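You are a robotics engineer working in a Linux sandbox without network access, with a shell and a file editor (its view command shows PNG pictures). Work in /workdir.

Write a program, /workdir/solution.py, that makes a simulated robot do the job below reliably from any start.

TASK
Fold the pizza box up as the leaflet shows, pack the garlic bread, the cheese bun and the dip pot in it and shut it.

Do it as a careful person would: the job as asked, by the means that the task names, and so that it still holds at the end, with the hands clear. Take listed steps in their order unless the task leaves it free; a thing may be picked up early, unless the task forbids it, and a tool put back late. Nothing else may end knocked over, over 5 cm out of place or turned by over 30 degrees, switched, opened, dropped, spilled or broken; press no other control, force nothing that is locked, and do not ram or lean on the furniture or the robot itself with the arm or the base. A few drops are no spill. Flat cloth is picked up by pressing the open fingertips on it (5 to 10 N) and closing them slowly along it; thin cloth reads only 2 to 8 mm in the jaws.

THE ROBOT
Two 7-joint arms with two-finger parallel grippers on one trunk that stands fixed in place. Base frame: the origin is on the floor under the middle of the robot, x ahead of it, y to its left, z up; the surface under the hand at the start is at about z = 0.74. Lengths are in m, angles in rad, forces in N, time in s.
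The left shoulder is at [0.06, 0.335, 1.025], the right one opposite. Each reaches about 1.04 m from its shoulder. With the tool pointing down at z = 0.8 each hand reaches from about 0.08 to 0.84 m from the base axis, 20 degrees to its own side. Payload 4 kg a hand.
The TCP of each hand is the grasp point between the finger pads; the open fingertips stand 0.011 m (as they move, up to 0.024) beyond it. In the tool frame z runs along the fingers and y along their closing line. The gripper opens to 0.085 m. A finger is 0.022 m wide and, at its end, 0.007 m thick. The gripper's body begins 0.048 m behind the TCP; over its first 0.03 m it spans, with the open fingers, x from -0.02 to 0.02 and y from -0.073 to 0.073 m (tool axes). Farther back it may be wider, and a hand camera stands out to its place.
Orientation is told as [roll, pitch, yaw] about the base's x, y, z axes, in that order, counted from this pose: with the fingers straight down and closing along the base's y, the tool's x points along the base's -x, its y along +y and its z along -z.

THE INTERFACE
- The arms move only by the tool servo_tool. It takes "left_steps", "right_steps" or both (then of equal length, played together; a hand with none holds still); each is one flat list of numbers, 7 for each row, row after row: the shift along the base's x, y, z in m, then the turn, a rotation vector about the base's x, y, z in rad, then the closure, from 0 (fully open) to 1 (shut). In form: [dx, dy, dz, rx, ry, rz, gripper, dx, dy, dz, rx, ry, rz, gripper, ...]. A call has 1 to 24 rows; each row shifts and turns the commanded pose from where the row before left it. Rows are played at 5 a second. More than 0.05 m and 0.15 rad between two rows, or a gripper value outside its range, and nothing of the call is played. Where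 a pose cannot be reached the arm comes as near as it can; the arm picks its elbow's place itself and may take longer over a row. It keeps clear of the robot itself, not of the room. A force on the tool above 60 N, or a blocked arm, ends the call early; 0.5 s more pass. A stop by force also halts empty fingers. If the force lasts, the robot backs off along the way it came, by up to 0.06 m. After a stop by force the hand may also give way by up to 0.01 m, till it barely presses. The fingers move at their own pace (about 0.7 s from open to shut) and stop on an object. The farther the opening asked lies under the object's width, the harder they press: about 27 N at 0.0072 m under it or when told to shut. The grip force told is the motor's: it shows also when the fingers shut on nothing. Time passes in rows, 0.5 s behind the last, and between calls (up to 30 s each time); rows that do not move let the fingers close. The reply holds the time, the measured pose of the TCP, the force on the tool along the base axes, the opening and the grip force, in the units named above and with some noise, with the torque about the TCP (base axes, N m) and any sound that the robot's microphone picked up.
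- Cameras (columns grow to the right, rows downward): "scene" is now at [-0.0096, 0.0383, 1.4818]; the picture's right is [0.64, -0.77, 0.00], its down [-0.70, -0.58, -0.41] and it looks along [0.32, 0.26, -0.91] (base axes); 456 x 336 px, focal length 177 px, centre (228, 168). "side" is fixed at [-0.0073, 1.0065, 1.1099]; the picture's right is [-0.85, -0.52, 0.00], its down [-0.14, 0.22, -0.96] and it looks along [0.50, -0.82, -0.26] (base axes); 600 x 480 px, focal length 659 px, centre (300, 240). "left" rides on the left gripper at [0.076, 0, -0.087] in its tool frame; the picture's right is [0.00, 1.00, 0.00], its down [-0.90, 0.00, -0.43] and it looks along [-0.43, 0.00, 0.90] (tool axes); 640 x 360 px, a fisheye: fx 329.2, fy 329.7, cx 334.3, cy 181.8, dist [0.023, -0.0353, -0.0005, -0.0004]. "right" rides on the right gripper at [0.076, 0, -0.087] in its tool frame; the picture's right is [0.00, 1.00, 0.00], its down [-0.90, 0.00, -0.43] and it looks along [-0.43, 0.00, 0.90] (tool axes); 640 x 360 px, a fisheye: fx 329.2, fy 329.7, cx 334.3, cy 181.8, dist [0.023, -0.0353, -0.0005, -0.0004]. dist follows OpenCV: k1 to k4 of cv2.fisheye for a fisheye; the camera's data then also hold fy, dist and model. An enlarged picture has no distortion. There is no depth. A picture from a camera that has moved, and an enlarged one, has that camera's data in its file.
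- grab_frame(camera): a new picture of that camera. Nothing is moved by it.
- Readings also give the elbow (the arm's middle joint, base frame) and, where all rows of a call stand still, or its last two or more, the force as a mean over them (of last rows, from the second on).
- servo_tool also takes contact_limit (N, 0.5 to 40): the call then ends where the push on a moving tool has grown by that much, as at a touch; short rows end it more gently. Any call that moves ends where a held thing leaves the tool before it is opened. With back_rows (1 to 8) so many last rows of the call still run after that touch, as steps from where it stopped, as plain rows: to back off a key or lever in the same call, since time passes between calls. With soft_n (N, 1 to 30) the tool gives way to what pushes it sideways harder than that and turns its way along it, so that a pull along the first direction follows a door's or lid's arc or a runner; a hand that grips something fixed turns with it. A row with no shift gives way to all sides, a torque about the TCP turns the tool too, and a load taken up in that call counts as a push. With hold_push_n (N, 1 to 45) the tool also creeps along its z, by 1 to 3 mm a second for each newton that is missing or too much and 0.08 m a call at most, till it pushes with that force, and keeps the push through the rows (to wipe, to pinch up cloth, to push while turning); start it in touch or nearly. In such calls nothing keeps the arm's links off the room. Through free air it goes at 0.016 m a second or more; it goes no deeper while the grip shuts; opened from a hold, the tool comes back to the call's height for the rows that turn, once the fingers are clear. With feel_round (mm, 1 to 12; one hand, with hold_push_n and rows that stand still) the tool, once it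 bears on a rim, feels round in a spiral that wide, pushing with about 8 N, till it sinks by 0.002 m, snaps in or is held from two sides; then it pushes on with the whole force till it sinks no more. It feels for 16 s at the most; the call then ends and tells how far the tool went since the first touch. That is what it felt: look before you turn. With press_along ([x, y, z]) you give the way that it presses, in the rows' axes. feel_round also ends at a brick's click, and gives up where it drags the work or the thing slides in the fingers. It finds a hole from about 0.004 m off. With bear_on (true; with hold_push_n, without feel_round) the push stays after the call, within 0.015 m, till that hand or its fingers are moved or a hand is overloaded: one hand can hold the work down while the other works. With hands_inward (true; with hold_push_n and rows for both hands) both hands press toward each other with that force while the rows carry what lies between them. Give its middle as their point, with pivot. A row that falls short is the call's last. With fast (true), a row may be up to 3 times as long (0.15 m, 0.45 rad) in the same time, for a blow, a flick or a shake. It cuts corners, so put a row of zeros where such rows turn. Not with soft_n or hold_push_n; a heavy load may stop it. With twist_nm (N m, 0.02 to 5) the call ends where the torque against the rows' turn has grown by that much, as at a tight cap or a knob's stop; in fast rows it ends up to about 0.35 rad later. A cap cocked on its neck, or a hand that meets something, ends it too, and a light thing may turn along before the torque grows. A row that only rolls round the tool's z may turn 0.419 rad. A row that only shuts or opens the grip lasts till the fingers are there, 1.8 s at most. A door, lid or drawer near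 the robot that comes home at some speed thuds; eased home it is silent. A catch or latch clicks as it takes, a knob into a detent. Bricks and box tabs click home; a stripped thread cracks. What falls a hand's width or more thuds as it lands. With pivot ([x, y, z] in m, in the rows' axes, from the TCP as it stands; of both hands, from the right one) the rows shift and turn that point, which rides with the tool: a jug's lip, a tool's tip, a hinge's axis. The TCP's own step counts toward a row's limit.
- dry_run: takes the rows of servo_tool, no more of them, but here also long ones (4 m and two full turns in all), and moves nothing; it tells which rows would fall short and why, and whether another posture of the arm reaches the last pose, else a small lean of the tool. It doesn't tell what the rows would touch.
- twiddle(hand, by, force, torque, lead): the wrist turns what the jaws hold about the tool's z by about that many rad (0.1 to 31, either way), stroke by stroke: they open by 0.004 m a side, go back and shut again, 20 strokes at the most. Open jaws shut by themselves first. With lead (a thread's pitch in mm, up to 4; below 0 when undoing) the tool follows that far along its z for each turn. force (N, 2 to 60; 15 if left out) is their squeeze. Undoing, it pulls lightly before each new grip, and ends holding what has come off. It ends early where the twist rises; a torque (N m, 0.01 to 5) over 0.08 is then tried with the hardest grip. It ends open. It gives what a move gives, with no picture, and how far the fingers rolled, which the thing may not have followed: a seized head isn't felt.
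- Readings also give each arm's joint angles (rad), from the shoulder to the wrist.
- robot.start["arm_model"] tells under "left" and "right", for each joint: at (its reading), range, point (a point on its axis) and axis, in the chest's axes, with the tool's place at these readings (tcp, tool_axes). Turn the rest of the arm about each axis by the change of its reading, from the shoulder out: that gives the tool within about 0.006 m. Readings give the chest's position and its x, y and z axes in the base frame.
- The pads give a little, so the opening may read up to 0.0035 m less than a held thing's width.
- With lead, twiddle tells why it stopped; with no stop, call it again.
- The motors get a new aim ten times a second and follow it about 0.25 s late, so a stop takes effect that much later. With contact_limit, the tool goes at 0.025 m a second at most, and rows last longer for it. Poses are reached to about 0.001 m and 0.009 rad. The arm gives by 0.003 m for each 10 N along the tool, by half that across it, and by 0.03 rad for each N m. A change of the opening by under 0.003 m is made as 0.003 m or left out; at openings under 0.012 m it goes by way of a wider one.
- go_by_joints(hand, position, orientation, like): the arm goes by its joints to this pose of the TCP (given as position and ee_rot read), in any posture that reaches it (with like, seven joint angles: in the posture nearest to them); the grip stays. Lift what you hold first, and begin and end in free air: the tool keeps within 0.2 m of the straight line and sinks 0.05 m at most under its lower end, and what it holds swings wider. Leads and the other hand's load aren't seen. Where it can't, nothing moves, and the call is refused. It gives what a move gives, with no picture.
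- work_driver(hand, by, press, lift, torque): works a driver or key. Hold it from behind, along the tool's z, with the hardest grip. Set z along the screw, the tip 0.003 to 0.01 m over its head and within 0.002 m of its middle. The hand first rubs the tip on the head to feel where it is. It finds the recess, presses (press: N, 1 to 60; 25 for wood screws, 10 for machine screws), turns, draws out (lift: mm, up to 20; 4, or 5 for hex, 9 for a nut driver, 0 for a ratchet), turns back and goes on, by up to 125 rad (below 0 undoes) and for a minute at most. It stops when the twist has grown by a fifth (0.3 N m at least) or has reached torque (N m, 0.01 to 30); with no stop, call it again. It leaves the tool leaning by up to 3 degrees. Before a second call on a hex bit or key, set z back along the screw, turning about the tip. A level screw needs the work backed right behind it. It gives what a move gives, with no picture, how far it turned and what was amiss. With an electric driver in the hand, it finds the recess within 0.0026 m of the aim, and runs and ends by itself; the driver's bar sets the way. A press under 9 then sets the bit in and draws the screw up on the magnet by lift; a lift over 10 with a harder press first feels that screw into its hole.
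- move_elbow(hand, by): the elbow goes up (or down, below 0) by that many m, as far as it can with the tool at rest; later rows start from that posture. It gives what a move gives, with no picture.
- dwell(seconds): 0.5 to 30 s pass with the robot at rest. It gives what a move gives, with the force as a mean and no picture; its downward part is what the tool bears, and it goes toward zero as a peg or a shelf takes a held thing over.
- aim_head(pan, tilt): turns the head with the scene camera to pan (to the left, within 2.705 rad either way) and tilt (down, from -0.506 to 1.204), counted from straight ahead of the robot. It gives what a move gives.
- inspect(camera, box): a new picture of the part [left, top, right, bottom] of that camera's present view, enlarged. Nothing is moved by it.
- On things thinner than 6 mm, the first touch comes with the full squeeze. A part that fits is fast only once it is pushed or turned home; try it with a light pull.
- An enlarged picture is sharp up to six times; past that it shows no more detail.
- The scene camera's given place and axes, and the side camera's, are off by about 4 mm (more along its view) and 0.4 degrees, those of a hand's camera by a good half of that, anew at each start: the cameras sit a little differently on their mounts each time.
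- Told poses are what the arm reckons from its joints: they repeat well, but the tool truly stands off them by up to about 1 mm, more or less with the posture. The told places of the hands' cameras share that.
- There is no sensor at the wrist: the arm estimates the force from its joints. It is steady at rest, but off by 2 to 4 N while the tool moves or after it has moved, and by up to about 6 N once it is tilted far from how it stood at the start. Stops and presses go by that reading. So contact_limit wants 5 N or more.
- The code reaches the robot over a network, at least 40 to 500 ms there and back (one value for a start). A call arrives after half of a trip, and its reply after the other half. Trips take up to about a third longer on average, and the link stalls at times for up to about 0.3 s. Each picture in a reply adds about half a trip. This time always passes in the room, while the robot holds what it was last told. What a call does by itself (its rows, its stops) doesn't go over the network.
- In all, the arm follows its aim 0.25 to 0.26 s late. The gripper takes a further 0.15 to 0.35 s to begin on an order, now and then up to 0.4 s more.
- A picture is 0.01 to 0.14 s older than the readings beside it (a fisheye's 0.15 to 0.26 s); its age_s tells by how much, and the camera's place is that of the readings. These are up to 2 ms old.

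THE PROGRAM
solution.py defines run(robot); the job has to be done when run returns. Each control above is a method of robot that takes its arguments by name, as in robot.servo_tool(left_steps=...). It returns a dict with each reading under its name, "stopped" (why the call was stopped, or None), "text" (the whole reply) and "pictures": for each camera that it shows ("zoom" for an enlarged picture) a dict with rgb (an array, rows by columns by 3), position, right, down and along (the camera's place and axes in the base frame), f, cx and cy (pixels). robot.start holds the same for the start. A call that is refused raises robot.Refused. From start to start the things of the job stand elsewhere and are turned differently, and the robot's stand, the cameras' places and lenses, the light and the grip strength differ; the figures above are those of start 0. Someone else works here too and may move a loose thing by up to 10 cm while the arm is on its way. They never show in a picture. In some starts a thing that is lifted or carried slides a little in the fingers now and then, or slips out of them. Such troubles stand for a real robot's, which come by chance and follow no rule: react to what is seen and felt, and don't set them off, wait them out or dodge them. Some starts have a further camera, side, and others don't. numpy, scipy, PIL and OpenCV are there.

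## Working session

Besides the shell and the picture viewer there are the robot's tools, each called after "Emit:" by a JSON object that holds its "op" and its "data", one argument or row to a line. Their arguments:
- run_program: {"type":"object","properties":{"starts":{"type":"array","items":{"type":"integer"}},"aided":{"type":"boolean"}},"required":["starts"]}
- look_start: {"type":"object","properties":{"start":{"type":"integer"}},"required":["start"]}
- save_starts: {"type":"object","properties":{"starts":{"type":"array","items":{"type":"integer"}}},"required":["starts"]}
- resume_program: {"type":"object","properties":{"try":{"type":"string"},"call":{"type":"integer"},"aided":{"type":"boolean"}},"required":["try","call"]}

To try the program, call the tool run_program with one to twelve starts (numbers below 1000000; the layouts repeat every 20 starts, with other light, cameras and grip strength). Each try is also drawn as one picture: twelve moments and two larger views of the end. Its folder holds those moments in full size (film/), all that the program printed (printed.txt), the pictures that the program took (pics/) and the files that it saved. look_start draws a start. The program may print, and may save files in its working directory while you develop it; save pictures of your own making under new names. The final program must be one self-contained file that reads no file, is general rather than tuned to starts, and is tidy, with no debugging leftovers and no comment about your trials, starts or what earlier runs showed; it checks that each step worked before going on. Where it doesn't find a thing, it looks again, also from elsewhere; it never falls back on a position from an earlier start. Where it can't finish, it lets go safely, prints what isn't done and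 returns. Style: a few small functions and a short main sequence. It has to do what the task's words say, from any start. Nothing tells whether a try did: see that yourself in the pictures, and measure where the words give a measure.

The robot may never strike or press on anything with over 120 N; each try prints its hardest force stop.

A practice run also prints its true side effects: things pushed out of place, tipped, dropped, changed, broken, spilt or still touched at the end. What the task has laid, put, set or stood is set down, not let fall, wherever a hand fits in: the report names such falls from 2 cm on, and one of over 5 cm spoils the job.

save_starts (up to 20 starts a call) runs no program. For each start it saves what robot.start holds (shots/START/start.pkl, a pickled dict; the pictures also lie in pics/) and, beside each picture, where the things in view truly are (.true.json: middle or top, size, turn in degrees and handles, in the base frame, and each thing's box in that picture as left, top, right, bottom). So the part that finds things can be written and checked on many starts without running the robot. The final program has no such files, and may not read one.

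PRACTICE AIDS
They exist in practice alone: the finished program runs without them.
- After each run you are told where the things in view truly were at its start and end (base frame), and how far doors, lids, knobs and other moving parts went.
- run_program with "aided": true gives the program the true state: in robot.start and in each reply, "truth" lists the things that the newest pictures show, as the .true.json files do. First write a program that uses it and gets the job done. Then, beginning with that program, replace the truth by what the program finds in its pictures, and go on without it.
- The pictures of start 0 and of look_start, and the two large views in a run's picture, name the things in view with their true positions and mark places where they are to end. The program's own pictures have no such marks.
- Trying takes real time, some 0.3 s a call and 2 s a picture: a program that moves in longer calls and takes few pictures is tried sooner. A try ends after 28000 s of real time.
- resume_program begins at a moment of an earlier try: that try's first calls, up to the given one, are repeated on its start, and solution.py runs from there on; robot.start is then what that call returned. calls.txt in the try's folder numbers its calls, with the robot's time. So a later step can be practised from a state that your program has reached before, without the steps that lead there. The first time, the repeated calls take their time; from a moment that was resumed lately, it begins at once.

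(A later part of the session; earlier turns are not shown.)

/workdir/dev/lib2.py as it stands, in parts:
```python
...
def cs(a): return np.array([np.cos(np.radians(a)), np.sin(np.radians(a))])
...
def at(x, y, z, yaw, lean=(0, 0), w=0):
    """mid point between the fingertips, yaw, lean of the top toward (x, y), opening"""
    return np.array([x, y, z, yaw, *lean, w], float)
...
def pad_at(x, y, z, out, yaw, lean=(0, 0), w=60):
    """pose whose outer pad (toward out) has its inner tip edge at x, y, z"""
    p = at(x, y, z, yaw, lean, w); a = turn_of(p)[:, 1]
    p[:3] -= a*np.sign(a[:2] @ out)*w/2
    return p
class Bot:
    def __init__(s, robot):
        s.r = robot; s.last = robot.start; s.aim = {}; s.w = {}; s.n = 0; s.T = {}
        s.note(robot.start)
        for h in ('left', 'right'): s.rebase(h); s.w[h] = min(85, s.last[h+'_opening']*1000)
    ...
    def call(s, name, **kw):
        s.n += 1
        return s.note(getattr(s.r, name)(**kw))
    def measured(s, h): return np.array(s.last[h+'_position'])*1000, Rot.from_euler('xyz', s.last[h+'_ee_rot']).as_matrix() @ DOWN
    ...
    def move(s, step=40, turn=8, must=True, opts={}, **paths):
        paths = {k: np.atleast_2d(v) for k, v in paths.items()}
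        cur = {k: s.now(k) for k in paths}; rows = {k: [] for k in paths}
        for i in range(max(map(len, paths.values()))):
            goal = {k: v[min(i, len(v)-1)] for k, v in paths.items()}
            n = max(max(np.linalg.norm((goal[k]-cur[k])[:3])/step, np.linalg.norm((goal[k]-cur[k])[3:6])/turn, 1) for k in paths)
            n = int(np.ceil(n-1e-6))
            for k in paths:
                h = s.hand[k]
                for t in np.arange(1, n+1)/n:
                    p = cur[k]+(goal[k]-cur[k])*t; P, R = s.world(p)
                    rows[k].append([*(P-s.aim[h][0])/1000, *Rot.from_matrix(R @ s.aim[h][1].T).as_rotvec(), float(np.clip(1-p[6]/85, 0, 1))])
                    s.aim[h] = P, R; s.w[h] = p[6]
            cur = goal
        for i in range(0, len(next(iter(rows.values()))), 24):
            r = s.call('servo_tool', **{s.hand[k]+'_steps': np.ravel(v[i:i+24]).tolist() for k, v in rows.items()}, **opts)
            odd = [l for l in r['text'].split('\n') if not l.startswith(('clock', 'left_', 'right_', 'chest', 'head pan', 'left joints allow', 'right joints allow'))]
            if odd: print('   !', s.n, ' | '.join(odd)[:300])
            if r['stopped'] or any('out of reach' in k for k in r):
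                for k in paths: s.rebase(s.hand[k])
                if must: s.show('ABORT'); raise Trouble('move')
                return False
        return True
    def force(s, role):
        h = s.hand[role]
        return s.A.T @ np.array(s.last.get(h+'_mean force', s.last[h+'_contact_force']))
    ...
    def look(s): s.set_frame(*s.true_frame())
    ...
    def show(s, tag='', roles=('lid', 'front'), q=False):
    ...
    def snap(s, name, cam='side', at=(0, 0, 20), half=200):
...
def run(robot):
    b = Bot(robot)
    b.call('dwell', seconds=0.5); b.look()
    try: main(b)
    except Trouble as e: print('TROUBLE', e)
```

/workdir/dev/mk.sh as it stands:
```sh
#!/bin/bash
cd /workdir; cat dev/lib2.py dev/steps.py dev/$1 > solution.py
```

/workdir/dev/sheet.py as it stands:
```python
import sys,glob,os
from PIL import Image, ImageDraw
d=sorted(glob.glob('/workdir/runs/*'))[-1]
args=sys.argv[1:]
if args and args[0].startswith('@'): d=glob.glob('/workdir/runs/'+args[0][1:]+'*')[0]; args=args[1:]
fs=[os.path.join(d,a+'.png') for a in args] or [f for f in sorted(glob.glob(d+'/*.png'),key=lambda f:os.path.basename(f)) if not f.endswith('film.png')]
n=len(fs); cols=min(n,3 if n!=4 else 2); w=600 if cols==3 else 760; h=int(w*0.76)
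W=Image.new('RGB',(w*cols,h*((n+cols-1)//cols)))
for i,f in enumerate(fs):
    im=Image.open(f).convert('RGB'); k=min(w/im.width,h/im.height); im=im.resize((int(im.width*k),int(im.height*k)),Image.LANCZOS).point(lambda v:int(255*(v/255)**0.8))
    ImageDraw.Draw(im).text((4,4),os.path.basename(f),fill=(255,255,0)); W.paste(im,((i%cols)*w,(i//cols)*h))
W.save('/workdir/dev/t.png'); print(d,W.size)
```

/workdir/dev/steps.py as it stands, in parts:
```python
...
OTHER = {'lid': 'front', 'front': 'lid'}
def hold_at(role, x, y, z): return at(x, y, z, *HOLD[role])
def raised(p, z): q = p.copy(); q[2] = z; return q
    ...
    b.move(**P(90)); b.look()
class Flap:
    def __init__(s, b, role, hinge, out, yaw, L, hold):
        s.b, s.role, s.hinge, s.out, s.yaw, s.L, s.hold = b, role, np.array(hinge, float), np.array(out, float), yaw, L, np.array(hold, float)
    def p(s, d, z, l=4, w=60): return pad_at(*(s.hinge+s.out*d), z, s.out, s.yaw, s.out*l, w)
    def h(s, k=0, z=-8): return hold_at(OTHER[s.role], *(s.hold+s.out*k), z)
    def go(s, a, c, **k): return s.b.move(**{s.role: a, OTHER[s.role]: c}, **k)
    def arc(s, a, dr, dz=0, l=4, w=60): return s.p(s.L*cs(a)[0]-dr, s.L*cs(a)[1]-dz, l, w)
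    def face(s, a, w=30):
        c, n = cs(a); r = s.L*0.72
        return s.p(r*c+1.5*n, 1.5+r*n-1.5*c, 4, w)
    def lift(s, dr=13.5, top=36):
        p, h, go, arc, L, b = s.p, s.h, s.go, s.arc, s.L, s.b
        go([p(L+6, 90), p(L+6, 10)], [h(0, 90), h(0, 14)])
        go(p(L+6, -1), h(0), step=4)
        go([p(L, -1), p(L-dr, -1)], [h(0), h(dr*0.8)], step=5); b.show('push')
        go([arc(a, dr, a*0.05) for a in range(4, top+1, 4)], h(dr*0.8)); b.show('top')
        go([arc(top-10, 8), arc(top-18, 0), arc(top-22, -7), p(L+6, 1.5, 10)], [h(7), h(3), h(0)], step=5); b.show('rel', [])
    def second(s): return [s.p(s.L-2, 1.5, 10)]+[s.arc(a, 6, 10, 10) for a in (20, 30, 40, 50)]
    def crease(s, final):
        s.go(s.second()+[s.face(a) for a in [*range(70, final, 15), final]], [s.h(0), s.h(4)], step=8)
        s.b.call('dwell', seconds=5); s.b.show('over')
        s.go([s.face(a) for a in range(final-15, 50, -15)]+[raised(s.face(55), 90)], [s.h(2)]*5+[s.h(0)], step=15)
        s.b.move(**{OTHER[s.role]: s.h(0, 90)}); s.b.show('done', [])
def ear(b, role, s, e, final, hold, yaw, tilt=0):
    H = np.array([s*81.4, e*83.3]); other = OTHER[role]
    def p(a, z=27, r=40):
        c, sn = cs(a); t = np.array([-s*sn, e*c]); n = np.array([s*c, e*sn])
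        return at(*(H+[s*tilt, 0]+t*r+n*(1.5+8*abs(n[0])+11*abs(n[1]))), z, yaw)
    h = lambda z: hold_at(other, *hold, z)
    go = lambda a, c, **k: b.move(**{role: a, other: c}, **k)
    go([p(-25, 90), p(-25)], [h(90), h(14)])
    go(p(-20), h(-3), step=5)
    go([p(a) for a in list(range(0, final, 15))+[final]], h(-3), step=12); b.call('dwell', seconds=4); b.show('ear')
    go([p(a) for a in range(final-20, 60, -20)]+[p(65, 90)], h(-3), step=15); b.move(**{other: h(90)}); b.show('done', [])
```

Emit:
{"op": "resume_program", "data": {
  "try": "020_start8",
  "call": 41,
  "aided": true
}}

```text
start 8: the program ran to its end; ended at 136 s after 21 calls; force stops 0; side effects: bread box is still touched; picture: runs/021_start8/film.png
truly, at the start (base frame, m): pizza box middle [0.463, 0.09, 0.741], turned -174.0 degrees; garlic bread middle [0.236, 0.094, 0.751], turned -81.0 degrees; pizza box inside top [0.463, 0.089, 0.743], turned -174.0 degrees; cheese bun middle [0.253, -0.045, 0.753], turned 25.0 degrees; dip pot middle [0.229, -0.185, 0.753], turned 29.0 degrees; pizza box left front ear middle [0.555, 0.214, 0.741], turned to -0.0 degrees (shut 90.0, open 0.0); pizza box front wall middle [0.451, 0.2, 0.741], turned to -0.0 degrees (shut 90.0, open 0.0); pizza box wall top middle [0.448, 0.228, 0.741], turned to -0.0 degrees (shut 90.0, open 0.0); pizza box inner wall middle [0.445, 0.254, 0.741], turned to 0.0 degrees (shut 90.0, open 0.0); pizza box left side middle [0.568, 0.102, 0.741], turned to 0.0 degrees (shut 90.0, open 0.0); pizza box lid flap middle [0.498, -0.225, 0.741], turned to 0.0 degrees (shut 90.0, open 0.0); pizza box right front ear middle [0.346, 0.19, 0.741], turned to -0.0 degrees (shut 90.0, open 0.0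); pizza box lid middle [0.487, -0.125, 0.741], turned to 0.0 degrees (shut 90.0, open 0.0); pizza box right side middle [0.358, 0.079, 0.741], turned to 0.0 degrees (shut 90.0, open 0.0); pizza box left lid wing middle [0.582, -0.117, 0.741], turned to 0.0 degrees (shut 90.0, open 0.0); pizza box right lid wing middle [0.392, -0.138, 0.741], turned to 0.0 degrees (shut 90.0, open 0.0)
truly, at the end (base frame, m): pizza box middle [0.476, 0.1, 0.741], turned -178.0 degrees; garlic bread middle [0.236, 0.094, 0.751], turned -81.0 degrees; pizza box inside top [0.476, 0.099, 0.743], turned -178.0 degrees; cheese bun middle [0.253, -0.045, 0.753], turned 25.0 degrees; dip pot middle [0.229, -0.185, 0.753], turned 29.0 degrees; pizza box back wall middle [0.479, -0.01, 0.741], turned to 0.0 degrees (shut 90.0, open 0.0); pizza box inner wall middle [0.472, 0.214, 0.81], turned to 41.5 degrees (shut 90.0, open 0.0); pizza box wall top middle [0.472, 0.217, 0.784], turned to 3.8 degrees (shut 90.0, open 0.0); pizza box left back ear middle [0.567, -0.007, 0.764], turned to 0.1 degrees (shut 90.0, open 0.0); pizza box right back ear middle [0.39, -0.013, 0.764], turned to 0.0 degrees (shut 90.0, open 0.0); pizza box left side middle [0.564, 0.103, 0.765], turned to 72.8 degrees (shut 90.0, open 0.0); pizza box right side middle [0.386, 0.098, 0.764], turned to 70.9 degrees (shut 90.0, open 0.0); pizza box front wall middle [0.472, 0.201, 0.761], turned to 54.4 degrees (shut 90.0, open 0.0); pizza box left front ear middle [0.534, 0.186, 0.773], turned to 88.6 degrees (shut 90.0, open 0.0); pizza box right front ear middle [0.411, 0.182, 0.774], turned to 90.1 degrees (shut 90.0, open 0.0); pizza box lid middle [0.482, -0.116, 0.742], turned to -0.0 degrees (shut 90.0, open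 0.0)
truly, parts that move: pizza box left front ear turns from 90 (shut) to 0 (open) degrees: -0 at the start, -0 to 153.9 on the way, 88.6 at the end; pizza box front wall turns from 90 (shut) to 0 (open) degrees: -0 at the start, -0 to 97.3 on the way, 54.4 at the end; pizza box wall top turns from 90 (shut) to 0 (open) degrees: -0 at the start, -0 to 15.3 on the way, 3.8 at the end; pizza box inner wall turns from 90 (shut) to 0 (open) degrees: 0 at the start, 0 to 83.6 on the way, 41.5 at the end; pizza box left side turns from 90 (shut) to 0 (open) degrees: 0 at the start, 0 to 133 on the way, 72.8 at the end; pizza box lid flap turns from 90 (shut) to 0 (open) degrees: 0 at the start, 0 to 0 on the way, 0 at the end; pizza box right front ear turns from 90 (shut) to 0 (open) degrees: -0 at the start, -0 to 155.6 on the way, 90.1 at the end; pizza box lid turns from 90 (shut) to 0 (open) degrees: 0 at the start, 0 to 0 on the way, -0 at the end
#4 push L[ 2.5 25.3  6.7] F[-6 17 27] o0 F[  -0.8 -155.8    2.5] F[  0 -17   0] o63 box[ 0.3 -0.4] 0.2d t0 ffe=88 fs=69 nfe=90 ns=65
#5 top L[ 2.6 25.3  6.7] F[-5 16 27] o0 F[  -0.6 -144.3   33.2] F[  2 -13   5] o62 box[ 0.3 -0.4] 0.2d t0 ffe=88 fs=69 iw=26 nfe=90 ns=65 wt=15
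#6 rel box[ 0.3 -0.4] 0.2d t0 ffe=88 fs=69 fw=1 iw=9 nfe=90 ns=65 wt=1
#9 second F[  -0.6 -140.5   35.2] F[ 0 -9  4] o62 box[-0.7  1.6] 0.2d t0 ffe=88 fs=69 iw=32 nfe=90 ns=65 wt=15
#10 -150,32 F[  -0.  -137.1   37.2] F[ 1 -2  1] o30 box[-0.6  1.6] 0.4d t0 ffe=88 fs=69 fw=5 iw=52 nfe=90 ns=65 wt=15
#11 -135,38 F[  -0.1 -122.6   42.3] F[-1 -4  1] o30 box[-0.6  1.6] 0.4d t0 ffe=88 fs=69 fw=10 iw=68 nfe=90 ns=65 wt=15
#12 -115,48 F[  -0.2 -102.2   52.7] F[ 0 -3  1] o30 box[-0.1  1.6] 0.2d t0 ffe=88 fs=69 fw=27 iw=84 nfe=90 ns=65 wt=15
#13 -100,60 F[ -0.2 -86.9  65.7] F[ 0 -3  1] o30 box[0.3 1.6] 0.2d t0 ffe=88 fs=69 fw=47 iw=77 nfe=90 ns=65 wt=13
#14 -85,68 F[ -0.1 -70.7  75.5] F[-1 -1  2] o30 box[0.3 1.4] 0.2d t0 ffe=88 fs=69 fw=66 iw=65 nfe=90 ns=65 wt=10
#15 -65,66 F[  0.1 -50.8  73.1] F[ 1 -1  2] o30 box[0.3 1.4] 0.2d t0 ffe=95 fs=69 fw=83 iw=65 nfe=98 ns=65 wt=10
#16 -52,54 F[  0.2 -39.8  63.8] F[ 0 -4  8] o31 box[0.3 1. ] 0.2d t0 ffe=117 fs=73 fw=97 iw=64 nfe=121 ns=70 wt=10
#20 rel F[ -0.  -95.  113.9] F[-1  1  0] o30 box[0.4 0.8] 0.5d t0 ffe=89 fs=73 fw=54 iw=42 nfe=90 ns=71 wt=4
```

```bash
cd /workdir && python3 dev/sheet.py
```

```text
/workdir/runs/021_start8 (1520, 577)
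```

View /workdir/dev/t.png

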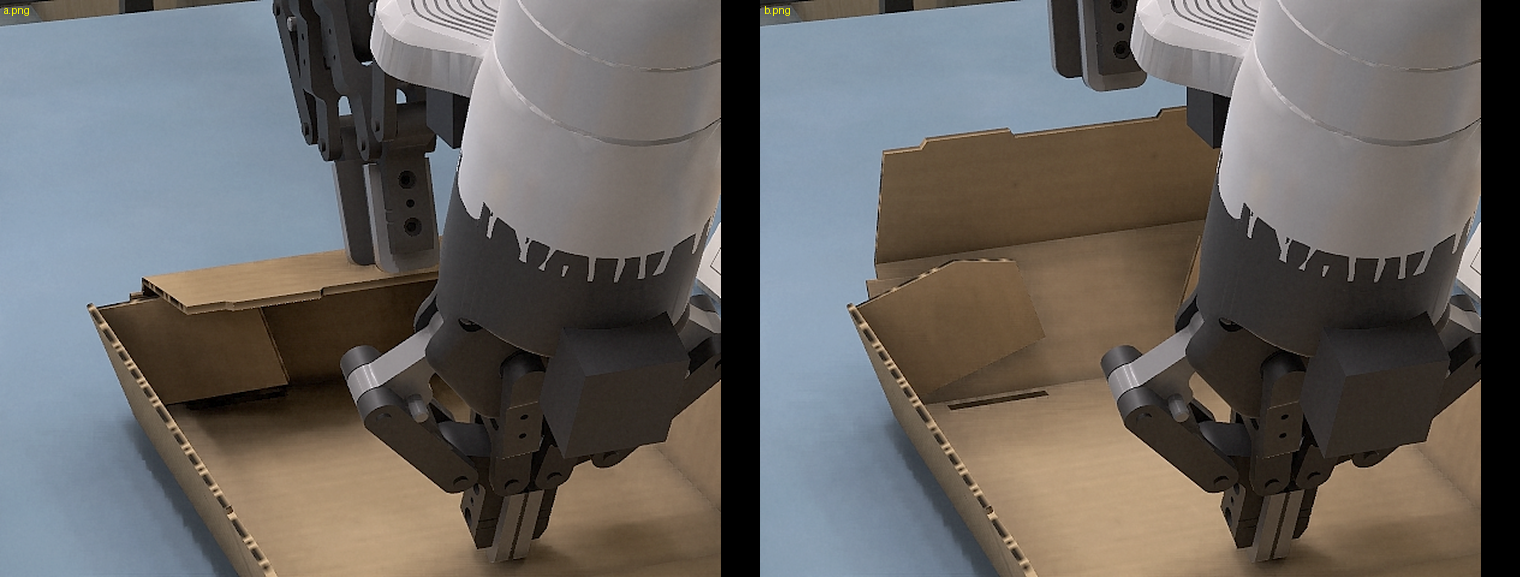

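```bash
cd /workdir && cat > dev/e6.py <<'E'
def main(b):
    b.watch = ('fs', 'ns', 'ffe', 'nfe', 'fw', 'wt', 'iw')
    I = lambda y, z, l=15, w=42: pad_at(0, y, z, (0, 1), 0, (0, -l), w)
    b.move(front=[I(-135, 110), I(-135, 72)], step=15)
    for y, z in ((-120, 72), (-100, 76), (-75, 73), (-58, 64), (-50, 55)):
        b.move(front=I(y, z), step=8); b.show(f'{y},{z}', ['front'])
    for a in (90, 75, 60, 45, 30, 15, 0):
        c, s = cs(a); y = -79.8+33*s+1.5*c; z = 49.5-33*c
        l = a/6
        b.move(front=[I(y, z, l, (y+88.5)/cs(l)[0])]*2, step=5); b.show(f'a{a}', ['front'])
        if a in (60, 30): b.snap(f'a{a}', 'side', (0, -80, 30), 110)
    b.move(front=[at(0, -83.3, 16, 0, w=5)]*4); b.show('pinch', ['front'])
    b.snap('b', 'side', (0, -80, 30), 110)
    b.move(front=[at(0, -83.3, 16, 0, w=30)]*4); b.show('open', ['front'])
    b.move(front=at(0, -83.3, 100, 0, w=30), lid=hold_at('lid', 0, 62, 100), step=15); b.show('up', ['front'])
    b.snap('c', 'side', (0, -80, 30), 110)
E
dev/mk.sh e6.py
```

```text
(no output)
```

Emit:
{"op": "resume_program", "data": {
  "try": "021_start8",
  "call": 61,
  "aided": true
}}

```text
start 8: the program ran to its end; ended at 166 s after 21 calls; force stops 0; side effects: bread box inner is still touched; picture: runs/022_start8/film.png
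truly, at the start (base frame, m): pizza box middle [0.463, 0.09, 0.741], turned -174.0 degrees; garlic bread middle [0.236, 0.094, 0.751], turned -81.0 degrees; pizza box inside top [0.463, 0.089, 0.743], turned -174.0 degrees; cheese bun middle [0.253, -0.045, 0.753], turned 25.0 degrees; dip pot middle [0.229, -0.185, 0.753], turned 29.0 degrees; pizza box left front ear middle [0.555, 0.214, 0.741], turned to -0.0 degrees (shut 90.0, open 0.0); pizza box front wall middle [0.451, 0.2, 0.741], turned to -0.0 degrees (shut 90.0, open 0.0); pizza box wall top middle [0.448, 0.228, 0.741], turned to -0.0 degrees (shut 90.0, open 0.0); pizza box inner wall middle [0.445, 0.254, 0.741], turned to 0.0 degrees (shut 90.0, open 0.0); pizza box left side middle [0.568, 0.102, 0.741], turned to 0.0 degrees (shut 90.0, open 0.0); pizza box lid flap middle [0.498, -0.225, 0.741], turned to 0.0 degrees (shut 90.0, open 0.0); pizza box right front ear middle [0.346, 0.19, 0.741], turned to -0.0 degrees (shut 90.0, open 0.0); pizza box lid middle [0.487, -0.125, 0.741], turned to 0.0 degrees (shut 90.0, open 0.0); pizza box right side middle [0.358, 0.079, 0.741], turned to 0.0 degrees (shut 90.0, open 0.0); pizza box left lid wing middle [0.582, -0.117, 0.741], turned to 0.0 degrees (shut 90.0, open 0.0); pizza box right lid wing middle [0.392, -0.138, 0.741], turned to 0.0 degrees (shut 90.0, open 0.0)
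truly, at the end (base frame, m): pizza box middle [0.475, 0.084, 0.742], turned -178.0 degrees; garlic bread middle [0.236, 0.094, 0.751], turned -81.0 degrees; pizza box inside top [0.475, 0.082, 0.743], turned -178.0 degrees; cheese bun middle [0.253, -0.045, 0.753], turned 25.0 degrees; dip pot middle [0.229, -0.185, 0.753], turned 29.0 degrees; pizza box inner wall middle [0.472, 0.166, 0.808], turned to 64.5 degrees (shut 90.0, open 0.0); pizza box wall top middle [0.472, 0.185, 0.791], turned to 5.9 degrees (shut 90.0, open 0.0); pizza box front wall middle [0.472, 0.178, 0.765], turned to 73.4 degrees (shut 90.0, open 0.0); pizza box left front ear middle [0.531, 0.17, 0.771], turned to 88.6 degrees (shut 90.0, open 0.0); pizza box right front ear middle [0.412, 0.165, 0.773], turned to 90.1 degrees (shut 90.0, open 0.0); pizza box back wall middle [0.478, -0.027, 0.741], turned to -0.0 degrees (shut 90.0, open 0.0); pizza box left back ear middle [0.565, -0.024, 0.765], turned to 0.1 degrees (shut 90.0, open 0.0); pizza box left side middle [0.562, 0.087, 0.765], turned to 77.1 degrees (shut 90.0, open 0.0); pizza box right back ear middle [0.39, -0.029, 0.764], turned to 0.0 degrees (shut 90.0, open 0.0); pizza box right side middle [0.387, 0.081, 0.765], turned to 73.5 degrees (shut 90.0, open 0.0); pizza box lid middle [0.481, -0.132, 0.741], turned to 0.0 degrees (shut 90.0, open 0.0)
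truly, parts that move: pizza box left front ear turns from 90 (shut) to 0 (open) degrees: -0 at the start, -0 to 118.4 on the way, 88.6 at the end; pizza box front wall turns from 90 (shut) to 0 (open) degrees: -0 at the start, -0 to 97.3 on the way, 73.4 at the end; pizza box wall top turns from 90 (shut) to 0 (open) degrees: -0 at the start, -0 to 15.3 on the way, 5.9 at the end; pizza box inner wall turns from 90 (shut) to 0 (open) degrees: 0 at the start, 0 to 91 on the way, 64.5 at the end; pizza box left side turns from 90 (shut) to 0 (open) degrees: 0 at the start, 0 to 79.8 on the way, 77.1 at the end; pizza box lid flap turns from 90 (shut) to 0 (open) degrees: 0 at the start, 0 to 0 on the way, 0 at the end; pizza box right front ear turns from 90 (shut) to 0 (open) degrees: -0 at the start, -0 to 122.2 on the way, 90.1 at the end; pizza box lid turns from 90 (shut) to 0 (open) degrees: 0 at the start, 0 to 0 on the way, 0 at the end
#3 -120,72 F[  -0.3 -141.    66.9] F[ 1  0 -2] o43 box[0. 0.] 0.0d t0 ffe=89 fs=73 fw=57 iw=42 nfe=90 ns=71 wt=4
#4 -100,76 F[  -0.  -120.8   70.4] F[2 1 0] o43 box[0.2 0. ] 0.1d t0 ffe=89 fs=73 fw=70 iw=44 nfe=90 ns=71 wt=4
#5 -75,73 F[ -0.4 -95.   66.4] F[ 0 -1  0] o43 box[0.2 0. ] 0.1d t0 ffe=89 fs=73 fw=87 iw=49 nfe=91 ns=71 wt=5
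#6 -58,64 F[ -0.1 -79.2  58.9] F[-2 -2  3] o43 box[0.2 0. ] 0.1d t0 ffe=108 fs=73 fw=95 iw=57 nfe=107 ns=72 wt=8
#7 -50,55 F[  0.  -67.1  53.8] F[-2  2 11] o44 box[0.4 0. ] 0.0d t0 ffe=109 fs=73 fw=94 iw=64 nfe=108 ns=74 wt=9
#8 a90 F[  0.5 -65.   50.2] F[-1  2 15] o46 box[ 0.3 -0.2] 0.2d t0 ffe=110 fs=74 fw=95 iw=67 nfe=109 ns=74 wt=9
#9 a75 F[  1.2 -68.2  40.7] F[ 0  1 11] o46 box[ 0.6 -0.2] 0.1d t0 ffe=110 fs=75 fw=94 iw=69 nfe=110 ns=75 wt=8
#10 a60 F[  1.6 -70.7  34.7] F[ 0 -3 12] o43 box[ 0.6 -0.2] 0.1d t0 ffe=110 fs=75 fw=95 iw=69 nfe=110 ns=75 wt=8
#13 a45 F[  1.4 -73.7  29.9] F[-2 -3 12] o40 box[ 0.6 -0.2] 0.1d t0 ffe=108 fs=75 fw=94 iw=70 nfe=108 ns=75 wt=7
#14 a30 F[  1.4 -74.2  29.3] F[-1  1 15] o39 box[ 0.6 -0.2] 0.1d t0 ffe=108 fs=75 fw=94 iw=75 nfe=108 ns=75 wt=5
#16 a15 F[  1.7 -75.3  28.4] F[-3  3 22] o38 box[ 0.7 -0.2] 0.3d t0 ffe=107 fs=76 fw=93 iw=78 nfe=108 ns=76 wt=5
#17 a0 F[  1.8 -79.4  27.7] F[-2  2 21] o35 box[ 0.7 -0.4] 0.3d t0 ffe=102 fs=78 fw=88 iw=87 nfe=102 ns=78 wt=5
#18 pinch F[  2.  -81.5  26.8] F[-2  0 20] o35 box[ 0.7 -0.4] 0.3d t0 ffe=99 fs=79 fw=86 iw=91 nfe=99 ns=79 wt=5
#20 open F[  2.1 -79.5  24. ] F[-1  4 16] o36 box[ 0.7 -0.6] 0.3d t0 ffe=103 fs=80 fw=88 iw=89 nfe=103 ns=80 wt=7
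   ! 21 stopped in row 4 (left hand): the held thing left the tool; the commanded pose is now the measured one
#21 ABORT L[-1.1 62.  42.9] F[-1  1 -1] o0 F[  0. -84.  59.] F[-1  0  0] o31 box[-1.5 16.2] -0.1d t0 ffe=89 fs=77 fw=73 iw=63 nfe=90 ns=74 wt=6
TROUBLE move
```

```bash
cd /workdir && python3 dev/sheet.py
```

```text
/workdir/runs/022_start8 (1800, 456)
```

View /workdir/dev/t.png

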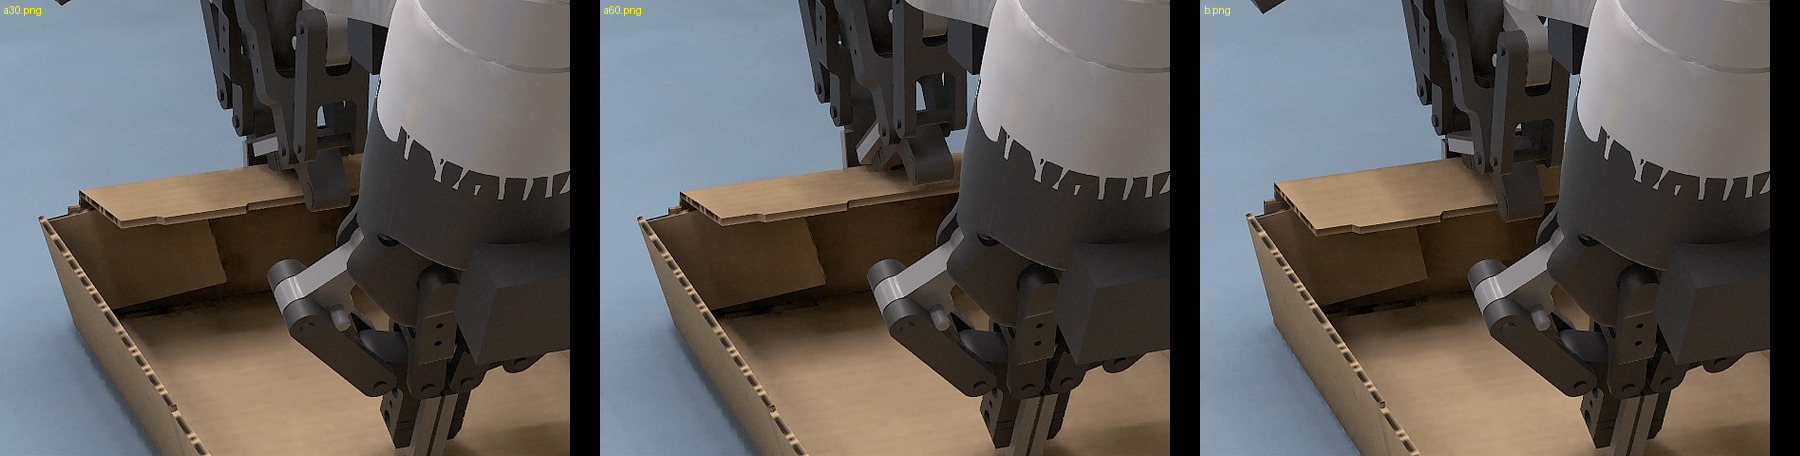

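```bash
cd /workdir
python3 - <<'E'
s=open('dev/steps.py').read()
s=s.replace("def ear(","""    def tipon(s, a, r=40):
        c, n = cs(a); q = s.hinge+s.out*(r*c+1.5*n+7)
        return at(*q, 1.5+r*n-1.5*c, s.yaw)
    def deep(s, final, extra):
        s.go(s.second()+[s.face(a) for a in (70, 85, 100)], [s.h(0), s.h(4)], step=8)
        back = s.tipon(30); back[2] = 30
        s.go([s.face(70), s.face(45), back, back, back, back], s.h(2), step=15)
        path = [s.tipon(a) for a in [*range(60, final, 15), final]]; last = path[-1]-[0, 0, extra, 0, 0, 0, 0]
        s.go(path+[last], s.h(2), step=10)
        s.b.call('dwell', seconds=5); s.b.show('over')
        s.go([raised(s.tipon(a), s.tipon(a)[2]+3) for a in range(final-15, 55, -15)]+[raised(s.tipon(60), 90)], s.h(0), step=15)
        s.b.move(**{OTHER[s.role]: s.h(0, 90)}); s.b.show('done', [])
def ear(""")
s=s.replace("def p(a, z=27, r=40)","def p(a, z=14, r=40)").replace("p(-25, 90), p(-25)]","p(-50, 90), p(-50)]").replace("go(p(-20), h(-3)","go(p(-45), h(-3)").replace("range(0, final, 15))+[final]]","range(-30, final, 15))+[final]]")
open('dev/steps.py','w').write(s)
E
cat > dev/e3.py <<'E'
def main(b):
    for s in (-1, 1):
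        b.move(front=at(s*100, -150, 120, -90), lid=hold_at('lid', -s*50, 100, 120))
        f = Flap(b, 'front', (s*81.4, 0), (s, 0), -90, 48, (-s*55, 0)); f.lift(); f.deep(152, 10); b.look()
        b.move(front=at(s*100, -150, 120, -90), lid=hold_at('lid', -s*50, 100, 120))
    b.snap('a', 'side', (0, -40, 20), 160)
    for s in (1, -1):
        ear(b, 'front', s, -1, 152, (-s*20, 60), -90, 0); b.look()
    b.move(front=at(0, -200, 120, 0), lid=hold_at('lid', 0, 100, 120))
    b.snap('b', 'side', (0, -40, 20), 160)
E
dev/mk.sh e3.py
```

```text
(no output)
```

Emit:
{"op": "resume_program", "data": {
  "try": "020_start8",
  "call": 6,
  "aided": true
}}

```text
start 8: the program ran to its end; ended at 79 s after 31 calls; force stops 0; side effects: bread box left side is still touched; picture: runs/023_start8/film.png
truly, at the start (base frame, m): pizza box middle [0.463, 0.09, 0.741], turned -174.0 degrees; garlic bread middle [0.236, 0.094, 0.751], turned -81.0 degrees; pizza box inside top [0.463, 0.089, 0.743], turned -174.0 degrees; cheese bun middle [0.253, -0.045, 0.753], turned 25.0 degrees; dip pot middle [0.229, -0.185, 0.753], turned 29.0 degrees; pizza box left front ear middle [0.555, 0.214, 0.741], turned to -0.0 degrees (shut 90.0, open 0.0); pizza box front wall middle [0.451, 0.2, 0.741], turned to -0.0 degrees (shut 90.0, open 0.0); pizza box wall top middle [0.448, 0.228, 0.741], turned to -0.0 degrees (shut 90.0, open 0.0); pizza box inner wall middle [0.445, 0.254, 0.741], turned to 0.0 degrees (shut 90.0, open 0.0); pizza box left side middle [0.568, 0.102, 0.741], turned to 0.0 degrees (shut 90.0, open 0.0); pizza box lid flap middle [0.498, -0.225, 0.741], turned to 0.0 degrees (shut 90.0, open 0.0); pizza box right front ear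 middle [0.346, 0.19, 0.741], turned to -0.0 degrees (shut 90.0, open 0.0); pizza box lid middle [0.487, -0.125, 0.741], turned to 0.0 degrees (shut 90.0, open 0.0); pizza box right side middle [0.358, 0.079, 0.741], turned to 0.0 degrees (shut 90.0, open 0.0); pizza box left lid wing middle [0.582, -0.117, 0.741], turned to 0.0 degrees (shut 90.0, open 0.0); pizza box right lid wing middle [0.392, -0.138, 0.741], turned to 0.0 degrees (shut 90.0, open 0.0)
truly, at the end (base frame, m): pizza box middle [0.493, 0.201, 0.743], turned -178.0 degrees; garlic bread middle [0.236, 0.094, 0.751], turned -81.0 degrees; pizza box inside top [0.493, 0.199, 0.744], turned -178.0 degrees; cheese bun middle [0.253, -0.045, 0.753], turned 25.0 degrees; dip pot middle [0.229, -0.185, 0.753], turned 29.0 degrees; pizza box left side middle [0.598, 0.204, 0.749], turned to 18.0 degrees (shut 90.0, open 0.0); pizza box lid middle [0.499, -0.015, 0.743], turned to -0.0 degrees (shut 90.0, open 0.0); pizza box back wall middle [0.496, 0.09, 0.743], turned to -0.0 degrees (shut 90.0, open 0.0); pizza box right lid wing middle [0.404, -0.021, 0.744], turned to 1.1 degrees (shut 90.0, open 0.0); pizza box right back ear middle [0.395, 0.088, 0.758], turned to -0.0 degrees (shut 90.0, open 0.0); pizza box left back ear middle [0.601, 0.094, 0.748], turned to -0.7 degrees (shut 90.0, open 0.0); pizza box left front ear middle [0.595, 0.316, 0.748], turned to -0.3 degrees (shut 90.0, open 0.0); pizza box left lid wing middle [0.595, -0.016, 0.742], turned to 1.4 degrees (shut 90.0, open 0.0); pizza box lid flap middle [0.502, -0.116, 0.742], turned to 0.0 degrees (shut 90.0, open 0.0); pizza box front wall middle [0.49, 0.312, 0.743], turned to 0.5 degrees (shut 90.0, open 0.0); pizza box wall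 top middle [0.489, 0.339, 0.743], turned to -0.0 degrees (shut 90.0, open 0.0)
truly, parts that move: pizza box left front ear turns from 90 (shut) to 0 (open) degrees: -0 at the start, -11.2 to -0 on the way, -0.3 at the end; pizza box front wall turns from 90 (shut) to 0 (open) degrees: -0 at the start, -0 to 2.3 on the way, 0.5 at the end; pizza box wall top turns from 90 (shut) to 0 (open) degrees: -0 at the start, -0 to -0 on the way, -0 at the end; pizza box inner wall turns from 90 (shut) to 0 (open) degrees: 0 at the start, 0 to 0 on the way, -0 at the end; pizza box left side turns from 90 (shut) to 0 (open) degrees: 0 at the start, 0 to 139.9 on the way, 18 at the end; pizza box lid flap turns from 90 (shut) to 0 (open) degrees: 0 at the start, 0 to 0 on the way, 0 at the end; pizza box right front ear turns from 90 (shut) to 0 (open) degrees: -0 at the start, -0 to -0 on the way, 0 at the end; pizza box lid turns from 90 (shut) to 0 (open) degrees: 0 at the start, 0 to 0.1 on the way, -0 at the end
#5 push L[55.8 -0.5  6.9] F[ 7  3 19] o0 F[-96.6  -0.6   1.7] F[-17   3   6] o62 box[ 0.8 -0.8] -0.2d t0 
#6 top L[56.9 -0.4  6.9] F[ 8  3 18] o0 F[-85.8  -2.4  28.2] F[-13   1   3] o62 box[ 4.1 -1.6] -0.7d t0 ns=33
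#7 rel box[ 4.1 -1.6] -0.7d t0 ns=13
#11 over L[57.6 -1.1  6.7] F[-2  5 21] o0 F[-54.2  -0.4  11.8] F[0 2 1] o0 box[ 4.9 -1.6] -0.8d t0 ns=35
#13 done box[ 3.8 -0.6] -0.8d t0 ns=35
#18 push L[-53.9  -1.    6.6] F[-17   9  34] o0 F[97.6 -1.3  6.5] F[18  3 -2] o63 box[ 0.3 -1. ] 0.2d t0 fs=6 ns=35
#19 top L[-53.7  -1.3   6.6] F[-17   8  33] o0 F[84.3 -1.6 35. ] F[12  2  2] o62 box[ 0.5 -1.2] 0.3d t0 fs=44 ns=35
#20 rel box[ 0.8 -1.5] 0.3d t0 fs=18 ns=35
#24 over L[-48.7  -2.8   7. ] F[ 1  4 25] o0 F[54.  -0.9 27.7] F[-10  -4  29] o6 box[ 7.1 -2.5] -0.2d t0 fbe=-11 ffe=-11 fs=140 ns=35
#26 done box[19.1 -2.4] 0.0d t13 fbe=-1 fs=63 fw=1 ns=35
   ! 31 stopped in row 1 (left hand): the held thing left the tool; the commanded pose is now the measured one
#31 ABORT L[-20.1  59.7   9.4] F[0 1 0] o0 F[121.2 -98.9  14.5] F[1 1 1] o0 box[  6.  -99.2] -0.2d t1 fbe=-1 flw=1 fs=18 fw=0 nlw=1 ns=35
TROUBLE move
```

```bash
cd /workdir && python3 - <<'E'
s=open('dev/lib2.py').read()
s=s.replace("            odd = [l for l","""            if i+24 >= len(next(iter(rows.values()))) and not r['stopped']:
                for h in s.aim: s.log.append((h, s.aim[h], s.measured(h), r.get(h+'_mean force', r[h+'_contact_force']), r[h+'_joint angles'], s.w[h]))
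            odd = [l for l""")
s=s.replace("s.n = 0; s.T = {}","s.n = 0; s.T = {}; s.log = []")
s=s.replace("    except Trouble as e: print('TROUBLE', e)","    except Trouble as e: print('TROUBLE', e)\n    import pickle; pickle.dump(b.log, open('comp.pkl', 'wb'))")
s=s.replace("    def force(s, role):","""    def give(s, F):
        \"\"\"extra way (work frame) that makes the tool push with F\"\"\"
        C = np.array([[0.62, 0, 0.25], [0, 0.5, 0], [0.25, 0, 0.65]])
        return np.r_[s.A.T @ C @ s.A @ np.array(F, float), 0, 0, 0, 0]
    def force(s, role):""")
open('dev/lib2.py','w').write(s)
s=open('dev/steps.py').read()
i=s.index('class Flap'); j=s.index('def ear(')
s=s[:i]+'''class Flap:
    def __init__(s, b, role, hinge, out, yaw, L, hold):
        s.b, s.role, s.hinge, s.out, s.yaw, s.L, s.hold = b, role, np.array(hinge, float), np.array(out, float), yaw, L, np.array(hold, float)
    def p(s, d, z, l=4, w=60, N=0, down=0): return pad_at(*(s.hinge+s.out*d), z, s.out, s.yaw, s.out*l, w)+s.b.give([*(-s.out*N), -down])
    def h(s, N=0, down=32, z=7): return hold_at(OTHER[s.role], *s.hold, z)+s.b.give([*(s.out*N), -down])
    def go(s, a, c, **k): return s.b.move(**{s.role: a, OTHER[s.role]: c}, **k)
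    def arc(s, a, N, dz=0): return s.p(s.L*cs(a)[0], s.L*cs(a)[1]-dz, N=N)
    def face(s, a, F=4, w=30):
        c, n = cs(a); r = s.L*0.72
        return s.p(r*c+1.5*n, 1.5+r*n-1.5*c, np.interp(a, [90, 140], [4, -10]), w, F*n, -F*c)
    def lift(s, N=18):
        p, h, go, arc, L, b = s.p, s.h, s.go, s.arc, s.L, s.b
        go([p(L+6, 90), p(L+6, 8)], [h(0, 0, 90), h(0, 0, 14)])
        go(p(L+6, 0, down=2), h(), step=4)
        go([p(L, 0, down=2), p(L, 0, N=N, down=1)], [h(), h(N*0.8)], step=5); b.show('push')
        go([arc(a, N-max(0, a-12)*0.2, a*0.05) for a in range(4, 33, 4)], h(N*0.7)); b.show('top')
        go([p(L*0.72, L*0.5, N=12), p(L*0.5, L*0.5, N=7)], [h(9), h(5)], step=4); b.show('on')
    def crease(s, final, F=8):
        s.go([s.face(a) for a in range(75, final, 15)]+[s.face(final, F)], s.h(3, 25), step=8)
        s.b.call('dwell', seconds=5); s.b.show('over')
        s.go([s.face(a, 0) for a in range(final-15, 50, -15)]+[raised(s.face(55, 0), 90)], s.h(0, 20), step=15)
        s.b.move(**{OTHER[s.role]: [s.h(0, 0), s.h(0, 0, 90)]}); s.b.show('done', [])
'''+s[j:]
s=s.replace("h = lambda z: hold_at(other, *hold, z)","h = lambda z: hold_at(other, *hold, max(z, 7))+b.give([0, 0, -20*(z < 7)])")
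open('dev/steps.py','w').write(s)
E
sed -i 's/f.deep(152, 10)/f.crease(142)/' dev/e3.py && dev/mk.sh e3.py
```

```text
(no output)
```

Emit:
{"op": "resume_program", "data": {
  "try": "020_start8",
  "call": 6,
  "aided": true
}}

```text
start 8: the program ran to its end; ended at 25 s after 8 calls; force stops 0; side effects: bread box is still touched; bread box right side is still touched; picture: runs/024_start8/film.png
truly, at the start (base frame, m): pizza box middle [0.463, 0.09, 0.741], turned -174.0 degrees; garlic bread middle [0.236, 0.094, 0.751], turned -81.0 degrees; pizza box inside top [0.463, 0.089, 0.743], turned -174.0 degrees; cheese bun middle [0.253, -0.045, 0.753], turned 25.0 degrees; dip pot middle [0.229, -0.185, 0.753], turned 29.0 degrees; pizza box left front ear middle [0.555, 0.214, 0.741], turned to -0.0 degrees (shut 90.0, open 0.0); pizza box front wall middle [0.451, 0.2, 0.741], turned to -0.0 degrees (shut 90.0, open 0.0); pizza box wall top middle [0.448, 0.228, 0.741], turned to -0.0 degrees (shut 90.0, open 0.0); pizza box inner wall middle [0.445, 0.254, 0.741], turned to 0.0 degrees (shut 90.0, open 0.0); pizza box left side middle [0.568, 0.102, 0.741], turned to 0.0 degrees (shut 90.0, open 0.0); pizza box lid flap middle [0.498, -0.225, 0.741], turned to 0.0 degrees (shut 90.0, open 0.0); pizza box right front ear middle [0.346, 0.19, 0.741], turned to -0.0 degrees (shut 90.0, open 0.0); pizza box lid middle [0.487, -0.125, 0.741], turned to 0.0 degrees (shut 90.0, open 0.0); pizza box right side middle [0.358, 0.079, 0.741], turned to 0.0 degrees (shut 90.0, open 0.0); pizza box left lid wing middle [0.582, -0.117, 0.741], turned to 0.0 degrees (shut 90.0, open 0.0); pizza box right lid wing middle [0.392, -0.138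, 0.741], turned to 0.0 degrees (shut 90.0, open 0.0)
truly, at the end (base frame, m): pizza box middle [0.474, 0.099, 0.741], turned -178.0 degrees; garlic bread middle [0.236, 0.094, 0.751], turned -81.0 degrees; pizza box inside top [0.474, 0.098, 0.743], turned -178.0 degrees; cheese bun middle [0.253, -0.045, 0.753], turned 25.0 degrees; dip pot middle [0.229, -0.185, 0.753], turned 29.0 degrees; pizza box right side middle [0.403, 0.096, 0.763], turned to 115.6 degrees (shut 90.0, open 0.0); pizza box left side middle [0.579, 0.104, 0.742], turned to 0.1 degrees (shut 90.0, open 0.0); pizza box right back ear middle [0.408, -0.014, 0.763], turned to 0.0 degrees (shut 90.0, open 0.0); pizza box back wall middle [0.479, -0.011, 0.742], turned to 0.1 degrees (shut 90.0, open 0.0); pizza box left back ear middle [0.584, -0.006, 0.742], turned to 0.1 degrees (shut 90.0, open 0.0); pizza box right front ear middle [0.398, 0.209, 0.763], turned to 0.0 degrees (shut 90.0, open 0.0); pizza box front wall middle [0.469, 0.21, 0.742], turned to 0.1 degrees (shut 90.0, open 0.0); pizza box left front ear middle [0.574, 0.216, 0.742], turned to 0.0 degrees (shut 90.0, open 0.0); pizza box wall top middle [0.468, 0.237, 0.742], turned to -0.0 degrees (shut 90.0, open 0.0); pizza box inner wall middle [0.467, 0.264, 0.742], turned to -0.0 degrees (shut 90.0, open 0.0); pizza box lid middle [0.483, -0.117, 0.742], turned to -0.1 degrees (shut 90.0, open 0.0)
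truly, parts that move: pizza box left front ear turns from 90 (shut) to 0 (open) degrees: -0 at the start, -0 to -0 on the way, 0 at the end; pizza box front wall turns from 90 (shut) to 0 (open) degrees: -0 at the start, -0 to 0.1 on the way, 0.1 at the end; pizza box wall top turns from 90 (shut) to 0 (open) degrees: -0 at the start, -0 to -0 on the way, -0 at the end; pizza box inner wall turns from 90 (shut) to 0 (open) degrees: 0 at the start, 0 to 0 on the way, -0 at the end; pizza box left side turns from 90 (shut) to 0 (open) degrees: 0 at the start, 0 to 0.1 on the way, 0.1 at the end; pizza box lid flap turns from 90 (shut) to 0 (open) degrees: 0 at the start, 0 to 0 on the way, 0 at the end; pizza box right front ear turns from 90 (shut) to 0 (open) degrees: -0 at the start, -0 to -0 on the way, 0 at the end; pizza box lid turns from 90 (shut) to 0 (open) degrees: 0 at the start, -0.1 to 0 on the way, -0.1 at the end
#5 push L[53.1 -0.1  6.8] F[ 8  8 32] o0 F[-97.6  -0.2   3.4] F[-13   2  -2] o62 box[ 0.3 -0.8] 0.0d t0 ns=2
#6 top L[53.3 -0.3  6.8] F[ 7  7 31] o0 F[-90.3  -1.   27.5] F[-9  1 -1] o61 box[ 0.8 -0.8] -0.2d t0 ns=32
#7 on L[56.2 -1.   6.7] F[ 4  6 30] o0 F[-83.7  -1.2  29.2] F[-19  -1   7] o63 box[ 4.8 -1.6] -0.2d t0 ns=35
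   ! 8 left hand out of reach, approached as far as the arm can: row 10 (row 10: the arm would meet the other arm; short by 0.006 m and 0.035 rad)
#8 ABORT L[57.1 -0.9  7.1] F[ 4  3 22] o0 F[-47.4  -0.4  28. ] F[-2  3  4] o30 box[ 6.1 -1.5] 0.1d t0 ns=116
TROUBLE move
```

```bash
cd /workdir && python3 - <<'E'
s=open('dev/steps.py').read()
s=s.replace("np.interp(a, [90, 140], [4, -10])","4")
s=s.replace("""        go([arc(a, N-max(0, a-12)*0.2, a*0.05) for a in range(4, 33, 4)], h(N*0.7)); b.show('top')
        go([p(L*0.72, L*0.5, N=12), p(L*0.5, L*0.5, N=7)], [h(9), h(5)], step=4); b.show('on')
""","""        go([arc(a, N-max(0, a-16)*0.2, a*0.05) for a in range(4, 41, 4)]+[arc(40, N-5, 2)]*6, h(N*0.7)); b.show('top')
        go([arc(30, 8), arc(22, 0), arc(18, -8), p(L+6, 2)], [h(7), h(3), h(0)], step=6); b.show('rel', [])
        go([p(L, 2)]+[arc(a, n, 11) for a, n in ((17, 11), (25, 12), (35, 11), (45, 9), (55, 7), (65, 5))], [h(0), h(8), h(8), h(8), h(6), h(5), h(4)], step=6); b.show('second')
""").replace("def lift(s, N=18)","def lift(s, N=20)")
open('dev/steps.py','w').write(s)
E
dev/mk.sh e3.py
```

```text
(no output)
```

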